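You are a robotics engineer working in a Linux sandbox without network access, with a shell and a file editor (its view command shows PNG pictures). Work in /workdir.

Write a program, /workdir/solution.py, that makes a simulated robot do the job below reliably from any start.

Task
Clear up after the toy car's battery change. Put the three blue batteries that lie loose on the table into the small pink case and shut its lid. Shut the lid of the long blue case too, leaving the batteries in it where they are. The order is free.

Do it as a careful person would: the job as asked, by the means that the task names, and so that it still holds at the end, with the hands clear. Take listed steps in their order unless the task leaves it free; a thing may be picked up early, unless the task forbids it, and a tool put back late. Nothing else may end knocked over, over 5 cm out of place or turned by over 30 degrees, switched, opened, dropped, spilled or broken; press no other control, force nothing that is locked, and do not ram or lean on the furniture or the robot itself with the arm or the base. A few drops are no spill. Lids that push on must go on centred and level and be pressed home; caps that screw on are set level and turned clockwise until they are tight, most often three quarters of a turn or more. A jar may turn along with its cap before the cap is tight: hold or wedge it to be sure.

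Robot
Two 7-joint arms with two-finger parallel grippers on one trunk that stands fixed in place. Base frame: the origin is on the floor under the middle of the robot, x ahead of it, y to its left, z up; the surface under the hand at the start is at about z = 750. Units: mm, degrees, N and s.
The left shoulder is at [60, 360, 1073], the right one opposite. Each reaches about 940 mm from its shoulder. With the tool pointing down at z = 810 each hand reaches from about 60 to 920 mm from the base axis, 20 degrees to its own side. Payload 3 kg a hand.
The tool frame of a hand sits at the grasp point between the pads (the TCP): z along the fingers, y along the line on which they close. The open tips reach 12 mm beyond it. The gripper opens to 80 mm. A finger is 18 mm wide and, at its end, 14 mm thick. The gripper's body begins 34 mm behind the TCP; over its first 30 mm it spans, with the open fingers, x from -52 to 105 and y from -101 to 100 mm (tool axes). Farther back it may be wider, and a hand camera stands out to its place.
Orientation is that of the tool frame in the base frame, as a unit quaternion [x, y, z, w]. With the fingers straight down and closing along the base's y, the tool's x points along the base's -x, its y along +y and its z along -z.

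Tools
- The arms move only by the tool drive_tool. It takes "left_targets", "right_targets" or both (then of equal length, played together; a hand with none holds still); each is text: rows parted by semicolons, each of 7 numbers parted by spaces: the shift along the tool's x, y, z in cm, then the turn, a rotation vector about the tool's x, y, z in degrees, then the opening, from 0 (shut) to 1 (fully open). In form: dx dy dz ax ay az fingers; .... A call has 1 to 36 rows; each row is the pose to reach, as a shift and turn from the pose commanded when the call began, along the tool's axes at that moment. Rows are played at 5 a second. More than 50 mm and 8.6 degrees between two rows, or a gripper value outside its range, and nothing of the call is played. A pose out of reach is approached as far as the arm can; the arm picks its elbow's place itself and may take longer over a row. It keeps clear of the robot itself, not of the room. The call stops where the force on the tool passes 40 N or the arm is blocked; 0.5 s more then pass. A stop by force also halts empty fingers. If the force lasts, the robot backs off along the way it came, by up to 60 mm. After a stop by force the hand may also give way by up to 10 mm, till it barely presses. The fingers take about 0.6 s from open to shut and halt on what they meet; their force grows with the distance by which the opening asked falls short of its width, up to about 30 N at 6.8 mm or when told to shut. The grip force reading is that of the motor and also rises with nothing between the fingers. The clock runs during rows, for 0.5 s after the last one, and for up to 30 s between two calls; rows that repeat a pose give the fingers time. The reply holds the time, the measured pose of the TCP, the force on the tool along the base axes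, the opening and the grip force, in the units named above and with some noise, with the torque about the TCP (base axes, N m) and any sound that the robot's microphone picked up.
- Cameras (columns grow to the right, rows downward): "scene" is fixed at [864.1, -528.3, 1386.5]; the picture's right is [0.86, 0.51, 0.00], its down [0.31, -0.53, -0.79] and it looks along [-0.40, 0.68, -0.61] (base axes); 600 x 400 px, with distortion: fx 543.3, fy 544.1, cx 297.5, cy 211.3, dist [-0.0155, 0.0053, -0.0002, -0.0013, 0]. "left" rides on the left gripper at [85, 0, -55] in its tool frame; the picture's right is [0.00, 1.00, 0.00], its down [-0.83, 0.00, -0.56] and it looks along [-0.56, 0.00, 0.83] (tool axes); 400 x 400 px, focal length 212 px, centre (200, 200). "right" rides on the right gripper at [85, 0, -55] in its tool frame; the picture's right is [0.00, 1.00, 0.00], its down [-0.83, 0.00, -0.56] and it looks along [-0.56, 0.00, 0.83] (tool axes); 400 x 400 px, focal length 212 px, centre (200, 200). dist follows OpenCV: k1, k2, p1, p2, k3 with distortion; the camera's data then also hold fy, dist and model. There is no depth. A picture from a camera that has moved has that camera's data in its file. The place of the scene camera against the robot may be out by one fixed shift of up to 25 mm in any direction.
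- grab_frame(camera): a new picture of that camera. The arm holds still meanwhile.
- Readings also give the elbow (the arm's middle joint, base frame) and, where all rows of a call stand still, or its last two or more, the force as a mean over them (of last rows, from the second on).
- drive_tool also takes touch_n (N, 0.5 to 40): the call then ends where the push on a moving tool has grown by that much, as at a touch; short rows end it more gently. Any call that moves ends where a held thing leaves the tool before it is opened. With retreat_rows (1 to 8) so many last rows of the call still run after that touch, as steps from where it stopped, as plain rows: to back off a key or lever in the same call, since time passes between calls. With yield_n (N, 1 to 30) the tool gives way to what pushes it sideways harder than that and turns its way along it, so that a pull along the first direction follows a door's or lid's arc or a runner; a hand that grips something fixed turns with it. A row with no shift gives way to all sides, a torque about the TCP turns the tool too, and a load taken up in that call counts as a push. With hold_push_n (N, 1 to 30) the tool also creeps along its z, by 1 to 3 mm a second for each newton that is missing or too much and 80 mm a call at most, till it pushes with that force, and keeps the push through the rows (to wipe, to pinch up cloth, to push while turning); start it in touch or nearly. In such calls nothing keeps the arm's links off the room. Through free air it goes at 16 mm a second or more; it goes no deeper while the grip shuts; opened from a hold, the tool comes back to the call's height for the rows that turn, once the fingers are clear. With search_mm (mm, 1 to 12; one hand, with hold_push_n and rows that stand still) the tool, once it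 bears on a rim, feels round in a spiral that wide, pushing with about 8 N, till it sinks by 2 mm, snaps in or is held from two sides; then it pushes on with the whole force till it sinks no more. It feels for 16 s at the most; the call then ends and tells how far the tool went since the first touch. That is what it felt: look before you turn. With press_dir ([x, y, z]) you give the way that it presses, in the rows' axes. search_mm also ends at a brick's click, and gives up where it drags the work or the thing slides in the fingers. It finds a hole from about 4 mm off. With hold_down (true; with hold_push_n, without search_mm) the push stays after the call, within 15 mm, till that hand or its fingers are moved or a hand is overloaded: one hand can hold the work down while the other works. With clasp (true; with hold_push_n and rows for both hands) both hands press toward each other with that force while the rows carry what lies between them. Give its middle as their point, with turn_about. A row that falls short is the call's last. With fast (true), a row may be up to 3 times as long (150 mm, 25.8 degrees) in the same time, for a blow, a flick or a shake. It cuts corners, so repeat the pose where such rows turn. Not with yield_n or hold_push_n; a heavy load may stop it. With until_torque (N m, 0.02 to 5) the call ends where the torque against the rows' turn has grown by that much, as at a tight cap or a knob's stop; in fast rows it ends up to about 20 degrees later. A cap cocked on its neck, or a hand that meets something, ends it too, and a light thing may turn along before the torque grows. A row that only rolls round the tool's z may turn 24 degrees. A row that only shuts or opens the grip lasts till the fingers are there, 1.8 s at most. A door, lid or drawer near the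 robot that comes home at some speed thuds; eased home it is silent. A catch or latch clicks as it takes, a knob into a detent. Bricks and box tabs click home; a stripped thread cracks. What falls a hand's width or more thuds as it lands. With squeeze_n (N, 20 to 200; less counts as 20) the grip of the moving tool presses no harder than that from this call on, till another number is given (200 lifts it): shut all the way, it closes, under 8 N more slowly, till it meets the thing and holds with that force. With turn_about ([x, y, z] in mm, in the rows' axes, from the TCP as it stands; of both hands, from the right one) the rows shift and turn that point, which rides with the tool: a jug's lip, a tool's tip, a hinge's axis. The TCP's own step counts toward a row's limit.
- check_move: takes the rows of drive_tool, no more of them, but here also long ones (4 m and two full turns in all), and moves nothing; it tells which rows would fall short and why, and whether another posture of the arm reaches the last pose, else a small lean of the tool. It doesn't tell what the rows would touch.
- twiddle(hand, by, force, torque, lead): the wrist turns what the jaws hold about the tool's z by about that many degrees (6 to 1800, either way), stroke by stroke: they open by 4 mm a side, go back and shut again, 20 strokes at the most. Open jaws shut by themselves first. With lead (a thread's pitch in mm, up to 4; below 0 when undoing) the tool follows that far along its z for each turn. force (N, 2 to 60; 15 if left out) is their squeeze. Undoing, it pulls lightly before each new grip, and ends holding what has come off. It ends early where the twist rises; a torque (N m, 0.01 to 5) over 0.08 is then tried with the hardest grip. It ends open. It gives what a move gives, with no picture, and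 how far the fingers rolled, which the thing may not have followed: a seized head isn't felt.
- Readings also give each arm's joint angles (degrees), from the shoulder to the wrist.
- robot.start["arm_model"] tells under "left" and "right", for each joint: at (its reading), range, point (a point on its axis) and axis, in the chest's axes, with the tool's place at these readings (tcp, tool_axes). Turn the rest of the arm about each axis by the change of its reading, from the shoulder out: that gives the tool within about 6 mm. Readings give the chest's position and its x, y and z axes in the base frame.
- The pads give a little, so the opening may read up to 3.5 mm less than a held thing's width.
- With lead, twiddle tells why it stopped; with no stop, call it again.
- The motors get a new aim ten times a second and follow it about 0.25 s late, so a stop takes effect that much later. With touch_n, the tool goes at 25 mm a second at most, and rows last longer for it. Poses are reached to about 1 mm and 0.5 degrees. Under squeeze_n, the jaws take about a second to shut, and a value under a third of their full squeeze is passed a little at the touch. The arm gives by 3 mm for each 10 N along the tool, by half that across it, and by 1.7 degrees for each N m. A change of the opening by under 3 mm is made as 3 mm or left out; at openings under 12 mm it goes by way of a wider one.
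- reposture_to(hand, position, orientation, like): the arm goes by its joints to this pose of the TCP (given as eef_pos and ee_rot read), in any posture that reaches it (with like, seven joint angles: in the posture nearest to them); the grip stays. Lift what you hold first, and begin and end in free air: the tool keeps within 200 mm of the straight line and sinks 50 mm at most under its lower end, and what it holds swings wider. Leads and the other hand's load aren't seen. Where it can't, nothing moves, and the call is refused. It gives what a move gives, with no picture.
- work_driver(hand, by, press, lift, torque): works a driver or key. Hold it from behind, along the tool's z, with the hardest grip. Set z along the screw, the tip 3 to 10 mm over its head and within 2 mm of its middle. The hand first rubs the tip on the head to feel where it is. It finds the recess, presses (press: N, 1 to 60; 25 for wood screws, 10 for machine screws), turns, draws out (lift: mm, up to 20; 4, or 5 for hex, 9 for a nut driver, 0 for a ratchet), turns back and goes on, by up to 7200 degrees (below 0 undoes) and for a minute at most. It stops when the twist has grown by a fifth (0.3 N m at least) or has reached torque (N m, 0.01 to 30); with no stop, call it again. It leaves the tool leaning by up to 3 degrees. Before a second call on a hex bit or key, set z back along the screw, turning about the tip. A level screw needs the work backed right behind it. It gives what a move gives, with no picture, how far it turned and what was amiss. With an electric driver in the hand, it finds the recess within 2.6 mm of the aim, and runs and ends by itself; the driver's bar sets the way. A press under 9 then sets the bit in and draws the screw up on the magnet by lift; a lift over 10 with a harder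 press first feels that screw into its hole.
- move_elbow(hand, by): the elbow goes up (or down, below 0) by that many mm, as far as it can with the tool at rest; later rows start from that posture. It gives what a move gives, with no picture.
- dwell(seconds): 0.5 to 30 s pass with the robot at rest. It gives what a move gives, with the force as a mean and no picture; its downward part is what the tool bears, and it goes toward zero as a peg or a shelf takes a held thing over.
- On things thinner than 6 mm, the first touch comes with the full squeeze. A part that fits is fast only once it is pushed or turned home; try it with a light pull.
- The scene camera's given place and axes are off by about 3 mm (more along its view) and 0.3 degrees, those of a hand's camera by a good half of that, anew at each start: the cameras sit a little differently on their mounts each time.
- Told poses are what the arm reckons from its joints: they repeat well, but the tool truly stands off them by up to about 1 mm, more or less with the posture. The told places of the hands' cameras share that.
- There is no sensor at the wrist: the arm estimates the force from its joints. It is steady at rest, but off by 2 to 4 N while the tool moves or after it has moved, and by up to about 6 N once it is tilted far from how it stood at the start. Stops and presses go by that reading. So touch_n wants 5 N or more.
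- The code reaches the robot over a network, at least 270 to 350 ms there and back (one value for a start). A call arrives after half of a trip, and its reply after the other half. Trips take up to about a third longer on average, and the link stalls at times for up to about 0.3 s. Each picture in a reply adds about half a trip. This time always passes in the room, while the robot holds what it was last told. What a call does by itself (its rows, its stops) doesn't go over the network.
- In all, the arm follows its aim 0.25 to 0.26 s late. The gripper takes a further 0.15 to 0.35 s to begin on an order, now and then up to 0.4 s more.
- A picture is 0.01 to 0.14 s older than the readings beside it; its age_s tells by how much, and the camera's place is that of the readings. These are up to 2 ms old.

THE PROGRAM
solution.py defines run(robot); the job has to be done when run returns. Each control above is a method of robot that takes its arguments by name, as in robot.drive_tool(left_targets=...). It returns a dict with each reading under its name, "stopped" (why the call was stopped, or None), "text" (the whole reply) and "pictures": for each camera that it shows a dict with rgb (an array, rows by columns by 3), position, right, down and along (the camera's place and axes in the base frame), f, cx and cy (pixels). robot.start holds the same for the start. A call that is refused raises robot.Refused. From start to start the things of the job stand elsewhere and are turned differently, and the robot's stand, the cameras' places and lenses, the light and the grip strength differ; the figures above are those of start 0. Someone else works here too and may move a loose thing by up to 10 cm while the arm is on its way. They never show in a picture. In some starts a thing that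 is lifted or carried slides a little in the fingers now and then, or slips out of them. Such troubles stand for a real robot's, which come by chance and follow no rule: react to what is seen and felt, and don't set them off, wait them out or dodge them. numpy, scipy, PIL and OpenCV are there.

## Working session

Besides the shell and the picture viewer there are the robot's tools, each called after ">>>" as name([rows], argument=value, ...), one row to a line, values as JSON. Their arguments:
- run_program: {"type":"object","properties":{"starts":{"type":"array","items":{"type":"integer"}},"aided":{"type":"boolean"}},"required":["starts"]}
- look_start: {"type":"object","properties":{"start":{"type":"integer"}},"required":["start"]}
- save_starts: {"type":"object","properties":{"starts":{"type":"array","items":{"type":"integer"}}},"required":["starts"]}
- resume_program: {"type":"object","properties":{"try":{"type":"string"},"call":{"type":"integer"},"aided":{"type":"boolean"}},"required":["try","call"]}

Start 0 reads:
time_s: 0.0
left_eef_pos: [564.4, 184.0, 1097.1]
left_ee_rot: [0.0, 1.0, 0.0, 0.0]
left_force: [0.0, 0.0, 0.0]
left_ft_torque: [0.0, 0.0, 0.0]
left_grip_width: 79.9
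left_finger_force: 0.1
left_joint angles: [14.2, -3.4, 5.0, 118.6, 0.3, 64.8, 19.0]
left_elbow: [120.2, 338.0, 1393.2]
right_eef_pos: [470.6, -242.8, 1100.9]
right_ee_rot: [-0.001, 1.0, 0.0, 0.0]
right_force: [0.0, 0.0, 0.0]
right_ft_torque: [0.0, 0.0, 0.0]
right_grip_width: 79.9
right_finger_force: 0.1
right_joint angles: [7.9, -22.5, 7.3, 137.5, 3.1, 64.9, 13.2]
right_elbow: [14.0, -355.9, 1396.0]
chest position: [0.0, -0.3, 1072.9]
chest axes: [[1.0, 0.0, 0.0], [0.0, 1.0, 0.0], [0.0, 0.0, 1.0]]
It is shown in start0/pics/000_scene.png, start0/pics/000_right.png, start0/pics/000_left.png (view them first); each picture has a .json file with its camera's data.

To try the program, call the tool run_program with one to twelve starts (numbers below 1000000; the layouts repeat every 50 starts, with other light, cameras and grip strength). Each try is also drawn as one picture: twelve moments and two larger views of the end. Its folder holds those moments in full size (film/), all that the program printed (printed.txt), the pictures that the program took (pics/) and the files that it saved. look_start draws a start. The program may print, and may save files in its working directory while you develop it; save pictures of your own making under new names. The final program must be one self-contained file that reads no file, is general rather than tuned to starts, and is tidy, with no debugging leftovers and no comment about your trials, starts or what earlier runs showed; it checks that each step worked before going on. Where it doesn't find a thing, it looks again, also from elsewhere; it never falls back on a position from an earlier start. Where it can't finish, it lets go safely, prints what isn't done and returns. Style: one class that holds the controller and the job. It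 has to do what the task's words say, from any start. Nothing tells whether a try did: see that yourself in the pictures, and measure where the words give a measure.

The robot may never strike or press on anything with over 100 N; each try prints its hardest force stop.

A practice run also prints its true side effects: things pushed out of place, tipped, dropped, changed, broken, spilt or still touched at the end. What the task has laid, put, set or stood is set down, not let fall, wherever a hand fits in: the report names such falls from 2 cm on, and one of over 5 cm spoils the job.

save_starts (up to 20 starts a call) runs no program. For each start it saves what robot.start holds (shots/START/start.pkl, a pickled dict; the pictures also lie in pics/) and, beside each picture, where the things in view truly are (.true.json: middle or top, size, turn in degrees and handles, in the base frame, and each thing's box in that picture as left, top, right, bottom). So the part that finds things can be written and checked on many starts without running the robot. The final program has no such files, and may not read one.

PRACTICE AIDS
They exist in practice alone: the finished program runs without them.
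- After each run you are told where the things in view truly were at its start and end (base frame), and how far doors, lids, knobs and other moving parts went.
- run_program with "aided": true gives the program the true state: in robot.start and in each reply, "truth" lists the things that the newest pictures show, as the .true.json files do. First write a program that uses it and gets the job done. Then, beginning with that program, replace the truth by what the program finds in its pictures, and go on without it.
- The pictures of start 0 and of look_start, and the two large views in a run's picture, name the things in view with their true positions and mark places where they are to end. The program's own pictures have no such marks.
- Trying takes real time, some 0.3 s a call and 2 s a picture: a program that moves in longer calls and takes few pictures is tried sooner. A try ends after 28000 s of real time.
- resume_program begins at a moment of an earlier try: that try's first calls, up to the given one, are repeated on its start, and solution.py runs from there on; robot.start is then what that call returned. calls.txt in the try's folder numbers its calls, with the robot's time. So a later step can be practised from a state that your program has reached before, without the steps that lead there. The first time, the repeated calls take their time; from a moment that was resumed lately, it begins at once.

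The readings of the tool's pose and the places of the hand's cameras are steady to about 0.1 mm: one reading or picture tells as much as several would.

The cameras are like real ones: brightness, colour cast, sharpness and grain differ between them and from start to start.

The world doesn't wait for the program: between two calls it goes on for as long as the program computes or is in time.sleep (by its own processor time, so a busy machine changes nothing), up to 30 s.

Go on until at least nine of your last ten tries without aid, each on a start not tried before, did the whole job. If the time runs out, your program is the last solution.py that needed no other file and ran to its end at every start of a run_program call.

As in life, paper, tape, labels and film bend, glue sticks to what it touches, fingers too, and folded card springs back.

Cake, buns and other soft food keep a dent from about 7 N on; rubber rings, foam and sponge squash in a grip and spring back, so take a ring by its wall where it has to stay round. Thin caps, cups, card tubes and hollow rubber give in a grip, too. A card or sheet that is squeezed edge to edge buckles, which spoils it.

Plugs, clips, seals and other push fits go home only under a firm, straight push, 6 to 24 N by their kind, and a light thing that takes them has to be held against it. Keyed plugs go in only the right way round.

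```bash
cd /workdir; ls -laR . | head -50; cat start0/pics/*.json; nproc; free -g; python3 -c "import cv2, scipy, numpy; print(cv2.__version__, scipy.__version__, numpy.__version__)"; pip list 2>/dev/null
```

```text
.:
total 16
drwxr-xr-x  4 agent agent 4096 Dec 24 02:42 .
drwxr-xr-x 22 root  root  4096 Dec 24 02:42 ..
drwxr-xr-x  2 agent agent 4096 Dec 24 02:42 pics
drwxr-xr-x  3 agent agent 4096 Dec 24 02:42 start0

./pics:
total 8
drwxr-xr-x 2 agent agent 4096 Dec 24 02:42 .
drwxr-xr-x 4 agent agent 4096 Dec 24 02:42 ..

./start0:
total 12
drwxr-xr-x 3 agent agent 4096 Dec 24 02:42 .
drwxr-xr-x 4 agent agent 4096 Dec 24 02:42 ..
drwxr-xr-x 2 agent agent 4096 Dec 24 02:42 pics

./start0/pics:
total 792
drwxr-xr-x 2 agent agent   4096 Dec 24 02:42 .
drwxr-xr-x 3 agent agent   4096 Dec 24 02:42 ..
-rw-r--r-- 1 agent agent    193 Jan  1  1970 000_left.json
-rw-r--r-- 1 agent agent 203557 Jan  1  1970 000_left.png
-rw-r--r-- 1 agent agent    196 Jan  1  1970 000_right.json
-rw-r--r-- 1 agent agent 205820 Jan  1  1970 000_right.png
-rw-r--r-- 1 agent agent    274 Jan  1  1970 000_scene.json
-rw-r--r-- 1 agent agent 373145 Jan  1  1970 000_scene.png
{"position": [479.4, 184.0, 1151.9], "right": [-0.0006, 1.0, -0.0018], "down": [0.827, 0.0014, 0.5622], "along": [0.5622, -0.0012, -0.827], "f": 211.9, "cx": 200.0, "cy": 200.0, "age_s": 0.016}{"position": [386.0, -242.9, 1155.9], "right": [-0.0025, 1.0, -0.0019], "down": [0.8269, 0.0031, 0.5624], "along": [0.5624, -0.0002, -0.8269], "f": 211.9, "cx": 200.0, "cy": 200.0, "age_s": 0.045}{"position": [864.1, -528.3, 1386.5], "right": [0.8623, 0.5064, 0.0], "down": [0.3092, -0.5265, -0.792], "along": [-0.401, 0.6829, -0.6106], "f": 543.3, "cx": 297.5, "cy": 211.3, "fy": 544.1, "dist": [-0.0155, 0.0053, -0.0002, -0.0013, 0], "model":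 "radial", "age_s": 0.045}2
               total        used        free      shared  buff/cache   available
Mem:               3           0           3           0           0           3
Swap:              0           0           0
4.12.0 1.16.1 2.3.5
```

View /workdir/start0/pics/000_scene.png

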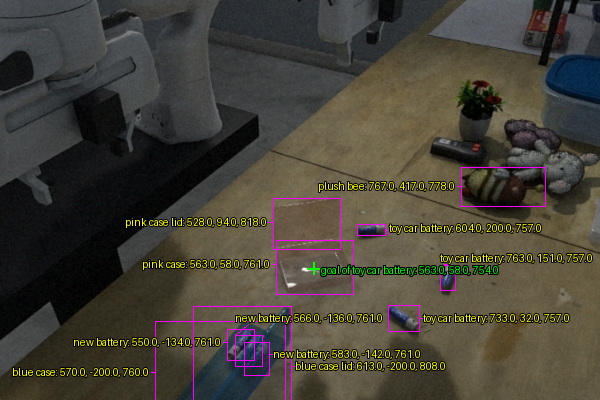

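View /workdir/start0/pics/000_right.png

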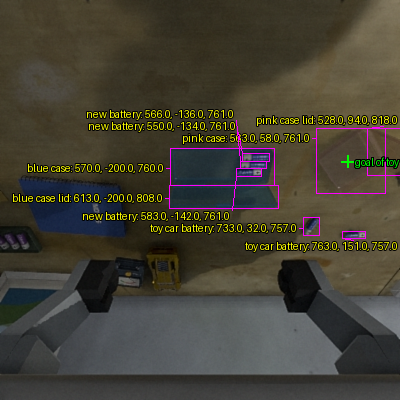

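View /workdir/start0/pics/000_left.png

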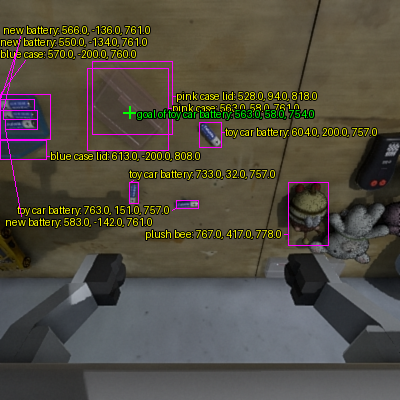

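>>> save_starts(starts=[0,1,2,3,4,5,6,7,8,9,10,11,12,13,14,15,16,17,18,19])

```text
shots/0: start.pkl, pics/000_scene.true.json, pics/000_right.true.json, pics/000_left.true.json
shots/1: start.pkl, pics/000_scene.true.json, pics/000_right.true.json, pics/000_left.true.json
shots/2: start.pkl, pics/000_scene.true.json, pics/000_right.true.json, pics/000_left.true.json
shots/3: start.pkl, pics/000_scene.true.json, pics/000_right.true.json, pics/000_left.true.json
shots/4: start.pkl, pics/000_scene.true.json, pics/000_right.true.json, pics/000_left.true.json
shots/5: start.pkl, pics/000_scene.true.json, pics/000_right.true.json, pics/000_left.true.json
shots/6: start.pkl, pics/000_scene.true.json, pics/000_right.true.json, pics/000_left.true.json
shots/7: start.pkl, pics/000_scene.true.json, pics/000_right.true.json, pics/000_left.true.json
shots/8: start.pkl, pics/000_scene.true.json, pics/000_right.true.json, pics/000_left.true.json
shots/9: start.pkl, pics/000_scene.true.json, pics/000_right.true.json, pics/000_left.true.json
shots/10: start.pkl, pics/000_scene.true.json, pics/000_right.true.json, pics/000_left.true.json
shots/11: start.pkl, pics/000_scene.true.json, pics/000_right.true.json, pics/000_left.true.json
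shots/12: start.pkl, pics/000_scene.true.json, pics/000_right.true.json, pics/000_left.true.json
shots/13: start.pkl, pics/000_scene.true.json, pics/000_right.true.json, pics/000_left.true.json
shots/14: start.pkl, pics/000_scene.true.json, pics/000_right.true.json, pics/000_left.true.json
shots/15: start.pkl, pics/000_scene.true.json, pics/000_right.true.json, pics/000_left.true.json
shots/16: start.pkl, pics/000_scene.true.json, pics/000_right.true.json, pics/000_left.true.json
shots/17: start.pkl, pics/000_scene.true.json, pics/000_right.true.json, pics/000_left.true.json
shots/18: start.pkl, pics/000_scene.true.json, pics/000_right.true.json, pics/000_left.true.json
shots/19: start.pkl, pics/000_scene.true.json, pics/000_right.true.json, pics/000_left.true.json
```

```bash
cd /workdir; ls -R shots/0; cat shots/0/pics/000_left.true.json; echo; cat shots/0/pics/000_right.true.json; echo; python3 -c "
import pickle
s=pickle.load(open('shots/0/start.pkl','rb'))
for k,v in s.items():
    if k=='pictures':
        for c,p in v.items(): print(c,{a:(b if a!='rgb' else b.shape) for a,b in p.items()})
    else: print(k,repr(v))
"
```

```text
shots/0:
pics
start.pkl

shots/0/pics:
000_left.json
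000_left.png
000_left.true.json
000_right.json
000_right.png
000_right.true.json
000_scene.json
000_scene.png
000_scene.true.json
{"time_s": 0.0, "things": [{"name": "toy car battery", "centre": [763.0, 151.0, 757.0], "size": [50.0, 14.0, 14.0], "yaw": 96.0, "tilt": 0, "foot_top_z": [750.0, 764.0], "box": [176, 200, 198, 208]}, {"name": "pink case", "top": [563.0, 58.0, 754.0], "size": [104.0, 80.0], "yaw": 44.0}, {"name": "toy car battery", "centre": [604.0, 200.0, 757.0], "size": [50.0, 14.0, 14.0], "yaw": 41.0, "tilt": 0, "foot_top_z": [750.0, 764.0], "box": [199, 122, 221, 147]}, {"name": "toy car battery", "centre": [733.0, 32.0, 757.0], "size": [50.0, 14.0, 14.0], "yaw": -16.0, "tilt": 0, "foot_top_z": [750.0, 764.0], "box": [129, 182, 138, 203]}, {"name": "pink case lid", "centre": [528.0, 94.0, 818.0], "handles": [[531.0, 92.0, 865.0]], "moves": "turns", "axis": [-0.72, -0.69, 0.0], "pivot": [532.0, 90.0, 772.0], "now": 90.0, "shut_open": [0.0, 95.0], "box": [92, 61, 172, 134]}, {"name": "blue case lid", "centre": [613.0, -200.0, 808.0], "handles": [[610.0, -200.0, 849.0]], "moves": "turns", "axis": [0.0, 1.0, 0.0], "pivot": [608.0, -200.0, 770.0], "now": 90.0, "shut_open": [0.0, 95.0], "box": [0, 140, 46, 159]}, {"name": "blue case", "centre": [570.0, -200.0, 760.0], "size": [200.0, 74.0, 20.0], "yaw": -90.0, "tilt": 0, "foot_top_z": [750.0, 770.0], "box": [0, 94, 50, 139]}, {"name": "pink case", "centre": [563.0, 58.0, 761.0], "size": [112.0, 88.0, 22.0], "yaw": 44.0, "tilt": 0, "foot_top_z": [750.0, 772.0], "box": [87, 68, 168, 150]}, {"name": "new battery", "centre": [550.0, -134.0, 761.0], "size": [50.0, 14.0, 14.0], "yaw": -88.0, "tilt": 7, "foot_top_z": [753.0, 769.0], "box": [0, 99, 34, 110]}, {"name": "new battery", "centre": [566.0, -136.0, 761.0], "size":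 [50.0, 14.0, 14.0], "yaw": -91.0, "tilt": 7, "foot_top_z": [753.0, 769.0], "box": [3, 110, 37, 119]}, {"name": "new battery", "centre": [583.0, -142.0, 761.0], "size": [50.0, 14.0, 14.0], "yaw": 94.0, "tilt": 7, "foot_top_z": [753.0, 769.0], "box": [5, 119, 37, 129]}, {"name": "plush bee", "centre": [767.0, 417.0, 778.0], "corners": [[823.0, 436.0, 777.0], [712.0, 439.0, 759.0], [715.0, 390.0, 761.0], [806.0, 393.0, 775.0]], "top_z": 814.0, "box": [288, 182, 328, 245]}]}
{"time_s": 0.0, "things": [{"name": "toy car battery", "centre": [763.0, 151.0, 757.0], "size": [50.0, 14.0, 14.0], "yaw": 96.0, "tilt": 0, "foot_top_z": [750.0, 764.0], "box": [342, 231, 365, 238]}, {"name": "pink case", "top": [563.0, 58.0, 754.0], "size": [104.0, 80.0], "yaw": 44.0}, {"name": "toy car battery", "centre": [604.0, 200.0, 757.0], "size": [50.0, 14.0, 14.0], "yaw": 41.0, "tilt": 0, "foot_top_z": [750.0, 764.0]}, {"name": "toy car battery", "centre": [733.0, 32.0, 757.0], "size": [50.0, 14.0, 14.0], "yaw": -16.0, "tilt": 0, "foot_top_z": [750.0, 764.0], "box": [303, 217, 319, 235]}, {"name": "pink case lid", "centre": [528.0, 94.0, 818.0], "handles": [[531.0, 92.0, 865.0]], "moves": "turns", "axis": [-0.72, -0.69, 0.0], "pivot": [532.0, 90.0, 772.0], "now": 90.0, "shut_open": [0.0, 95.0], "box": [367, 128, 400, 175]}, {"name": "blue case lid", "centre": [613.0, -200.0, 808.0], "handles": [[610.0, -200.0, 849.0]], "moves": "turns", "axis": [0.0, 1.0, 0.0], "pivot": [608.0, -200.0, 770.0], "now": 90.0, "shut_open": [0.0, 95.0], "box": [169, 185, 278, 208]}, {"name": "blue case", "centre": [570.0, -200.0, 760.0], "size": [200.0, 74.0, 20.0], "yaw": -90.0, "tilt": 0, "foot_top_z": [750.0, 770.0], "box": [170, 148, 274, 185]}, {"name": "pink case", "centre": [563.0, 58.0, 761.0], "size": [112.0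, 88.0, 22.0], "yaw": 44.0, "tilt": 0, "foot_top_z": [750.0, 772.0], "box": [316, 128, 385, 193]}, {"name": "new battery", "centre": [550.0, -134.0, 761.0], "size": [50.0, 14.0, 14.0], "yaw": -88.0, "tilt": 7, "foot_top_z": [753.0, 769.0], "box": [242, 153, 269, 161]}, {"name": "new battery", "centre": [566.0, -136.0, 761.0], "size": [50.0, 14.0, 14.0], "yaw": -91.0, "tilt": 7, "foot_top_z": [753.0, 769.0], "box": [240, 161, 266, 168]}, {"name": "new battery", "centre": [583.0, -142.0, 761.0], "size": [50.0, 14.0, 14.0], "yaw": 94.0, "tilt": 7, "foot_top_z": [753.0, 769.0], "box": [236, 168, 261, 176]}, {"name": "plush bee", "centre": [767.0, 417.0, 778.0], "corners": [[823.0, 436.0, 777.0], [712.0, 439.0, 759.0], [715.0, 390.0, 761.0], [806.0, 393.0, 775.0]], "top_z": 814.0}]}
stopped None
text 'time_s: 0.0\nleft_eef_pos: [564.4, 184.0, 1097.1]\nleft_ee_rot: [0.0, 1.0, 0.0, 0.0]\nleft_force: [0.0, 0.0, 0.0]\nleft_ft_torque: [0.0, 0.0, 0.0]\nleft_grip_width: 79.9\nleft_finger_force: 0.1\nleft_joint angles: [14.2, -3.4, 5.0, 118.6, 0.3, 64.8, 19.0]\nleft_elbow: [120.2, 338.0, 1393.2]\nright_eef_pos: [470.6, -242.8, 1100.9]\nright_ee_rot: [-0.001, 1.0, 0.0, 0.0]\nright_force: [0.0, 0.0, 0.0]\nright_ft_torque: [0.0, 0.0, 0.0]\nright_grip_width: 79.9\nright_finger_force: 0.1\nright_joint angles: [7.9, -22.5, 7.3, 137.5, 3.1, 64.9, 13.2]\nright_elbow: [14.0, -355.9, 1396.0]\nchest position: [0.0, -0.3, 1072.9]\nchest axes: [[1.0, 0.0, 0.0], [0.0, 1.0, 0.0], [0.0, 0.0, 1.0]]'
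time_s 0.0
left_eef_pos [564.4, 184.0, 1097.1]
left_ee_rot [0.0, 1.0, 0.0, 0.0]
left_force [0.0, 0.0, 0.0]
left_ft_torque [0.0, 0.0, 0.0]
left_grip_width 79.9
left_finger_force 0.1
left_joint angles [14.2, -3.4, 5.0, 118.6, 0.3, 64.8, 19.0]
left_elbow [120.2, 338.0, 1393.2]
right_eef_pos [470.6, -242.8, 1100.9]
right_ee_rot [-0.001, 1.0, 0.0, 0.0]
right_force [0.0, 0.0, 0.0]
right_ft_torque [0.0, 0.0, 0.0]
right_grip_width 79.9
right_finger_force 0.1
right_joint angles [7.9, -22.5, 7.3, 137.5, 3.1, 64.9, 13.2]
right_elbow [14.0, -355.9, 1396.0]
chest position [0.0, -0.3, 1072.9]
chest axes [[1.0, 0.0, 0.0], [0.0, 1.0, 0.0], [0.0, 0.0, 1.0]]
scene {'position': array([ 864.1, -528.3, 1386.5]), 'right': array([0.8623, 0.5064, 0.    ]), 'down': array([ 0.3092, -0.5265, -0.792 ]), 'along': array([-0.401 ,  0.6829, -0.6106]), 'f': 543.3, 'cx': 297.5, 'cy': 211.3, 'fy': 544.1, 'dist': array([-0.0155,  0.0053, -0.0002, -0.0013,  0.    ]), 'model': 'radial', 'age_s': 0.045, 'rgb': (400, 600, 3)}
right {'position': array([ 386. , -242.9, 1155.9]), 'right': array([-0.0025,  1.    , -0.0019]), 'down': array([0.8269, 0.0031, 0.5624]), 'along': array([ 5.624e-01, -2.000e-04, -8.269e-01]), 'f': 211.9, 'cx': 200.0, 'cy': 200.0, 'age_s': 0.045, 'rgb': (400, 400, 3)}
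left {'position': array([ 479.4,  184. , 1151.9]), 'right': array([-6.0e-04,  1.0e+00, -1.8e-03]), 'down': array([0.827 , 0.0014, 0.5622]), 'along': array([ 0.5622, -0.0012, -0.827 ]), 'f': 211.9, 'cx': 200.0, 'cy': 200.0, 'age_s': 0.016, 'rgb': (400, 400, 3)}
arm_model {'left': {'at': [14.16, -3.39, 5.0, 118.62, 0.33, 64.77, 19.01], 'range': [[-164.0, 164.0], [-99.0, 99.0], [-164.0, 164.0], [6.0, 174.0], [-164.0, 164.0], [-33.0, 179.0], [-209.0, 119.0]], 'point': [[60.0, 360.0, 0.0], [60.0, 360.0, 0.0], [41.9, 364.6, 315.4], [119.7, 337.5, 320.3], [481.2, 212.5, 231.1], [481.2, 212.5, 231.1], [564.4, 183.9, 124.1]], 'axis': [[0.0, 0.0, -1.0], [0.2446, 0.9696, 0.0], [0.0573, -0.0144, -0.9983], [0.3279, 0.9447, 0.0051], [-0.8552, 0.2945, 0.4265], [0.3256, 0.9455, 0.0], [0.0002, 0.0, 1.0]], 'slides': [False, False, False, False, False, False, False], 'tcp': [564.4, 183.9, 24.1], 'tool_axes': [[-1.0, -0.0001, 0.0002], [-0.0001, 1.0, 0.0], [-0.0002, 0.0, -1.0]]}, 'right': {'at': [7.91, -22.5, 7.3, 137.48, 3.05, 64.89, 13.24], 'range': [[-164.0, 164.0], [-99.0, 99.0], [-164.0, 164.0], [6.0, 174.0], [-164.0, 164.0], [-33.0, 179.0], [-209.0, 119.0]], 'point': [[60.0, -360.0, 0.0], [60.0, -360.0, 0.0], [-59.8, -376.6, 291.9], [13.6, -355.9, 323.3], [384.9, -263.2, 234.9], [384.9, -263.2, 234.9], [470.6, -242.9, 127.9]], 'axis': [[0.0, 0.0, 1.0], [-0.1376, 0.9905, 0.0], [-0.3791, -0.0527, 0.9238], [-0.2527, 0.9663, -0.0486], [0.881, 0.2091, -0.4243], [-0.231, 0.9729, -0.0004], [0.0002, -0.0003, -1.0]], 'slides': [False, False, False, False, False, False, False], 'tcp': [470.6, -242.9, 27.9], 'tool_axes': [[-1.0, -0.0021, -0.0002], [-0.0021, 1.0, -0.0003], [0.0002, -0.0003, -1.0]]}}
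```

>>> save_starts(starts=[20,21,22,23,24,25,26,27,28,29])

```text
shots/20: start.pkl, pics/000_scene.true.json, pics/000_right.true.json, pics/000_left.true.json
shots/21: start.pkl, pics/000_scene.true.json, pics/000_right.true.json, pics/000_left.true.json
shots/22: start.pkl, pics/000_scene.true.json, pics/000_right.true.json, pics/000_left.true.json
shots/23: start.pkl, pics/000_scene.true.json, pics/000_right.true.json, pics/000_left.true.json
shots/24: start.pkl, pics/000_scene.true.json, pics/000_right.true.json, pics/000_left.true.json
shots/25: start.pkl, pics/000_scene.true.json, pics/000_right.true.json, pics/000_left.true.json
shots/26: start.pkl, pics/000_scene.true.json, pics/000_right.true.json, pics/000_left.true.json
shots/27: start.pkl, pics/000_scene.true.json, pics/000_right.true.json, pics/000_left.true.json
shots/28: start.pkl, pics/000_scene.true.json, pics/000_right.true.json, pics/000_left.true.json
shots/29: start.pkl, pics/000_scene.true.json, pics/000_right.true.json, pics/000_left.true.json
```

```bash
cd /workdir; mkdir -p dev; cat > dev/truth.py <<'E'
import json,glob,pickle,numpy as np
def truth(s):
    T={}
    out=[]
    for c in ('scene','left','right'):
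        for t in json.load(open(f'/workdir/shots/{s}/pics/000_{c}.true.json'))['things']:
            key=(t['name'],tuple(t.get('centre',t.get('top'))), 'top' in t)
            if key not in T:
                T[key]=t; t['seen']=[]
            if 'box' in t: T[key]['seen'].append(c)
    return list(T.values())
def start(s): return pickle.load(open(f'/workdir/shots/{s}/start.pkl','rb'))
if __name__=='__main__':
  for s in range(30):
    T=truth(s); st=start(s)
    print('==',s,'L',st['left_eef_pos'],st['left_ee_rot'],'R',st['right_eef_pos'],'chest',st['chest position'], 'scene',st['scene']['position'])
    for t in sorted(T,key=lambda t:t['name']):
        if 'top' in t or t['name']=='new battery': continue
        print('   ',t['name'],t.get('centre'),t.get('size'),t.get('yaw'),t.get('pivot',''),t.get('axis',''),t.get('now',''),t.get('shut_open',''),''.join(x[0] for x in t['seen']))
E
python3 dev/truth.py
```

```text
Traceback (most recent call last):
  File "/workdir/dev/truth.py", line 16, in <module>
    print('==',s,'L',st['left_eef_pos'],st['left_ee_rot'],'R',st['right_eef_pos'],'chest',st['chest position'], 'scene',st['scene']['position'])
                                                                                                                        ~~^^^^^^^^^
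KeyError: 'scene'
```

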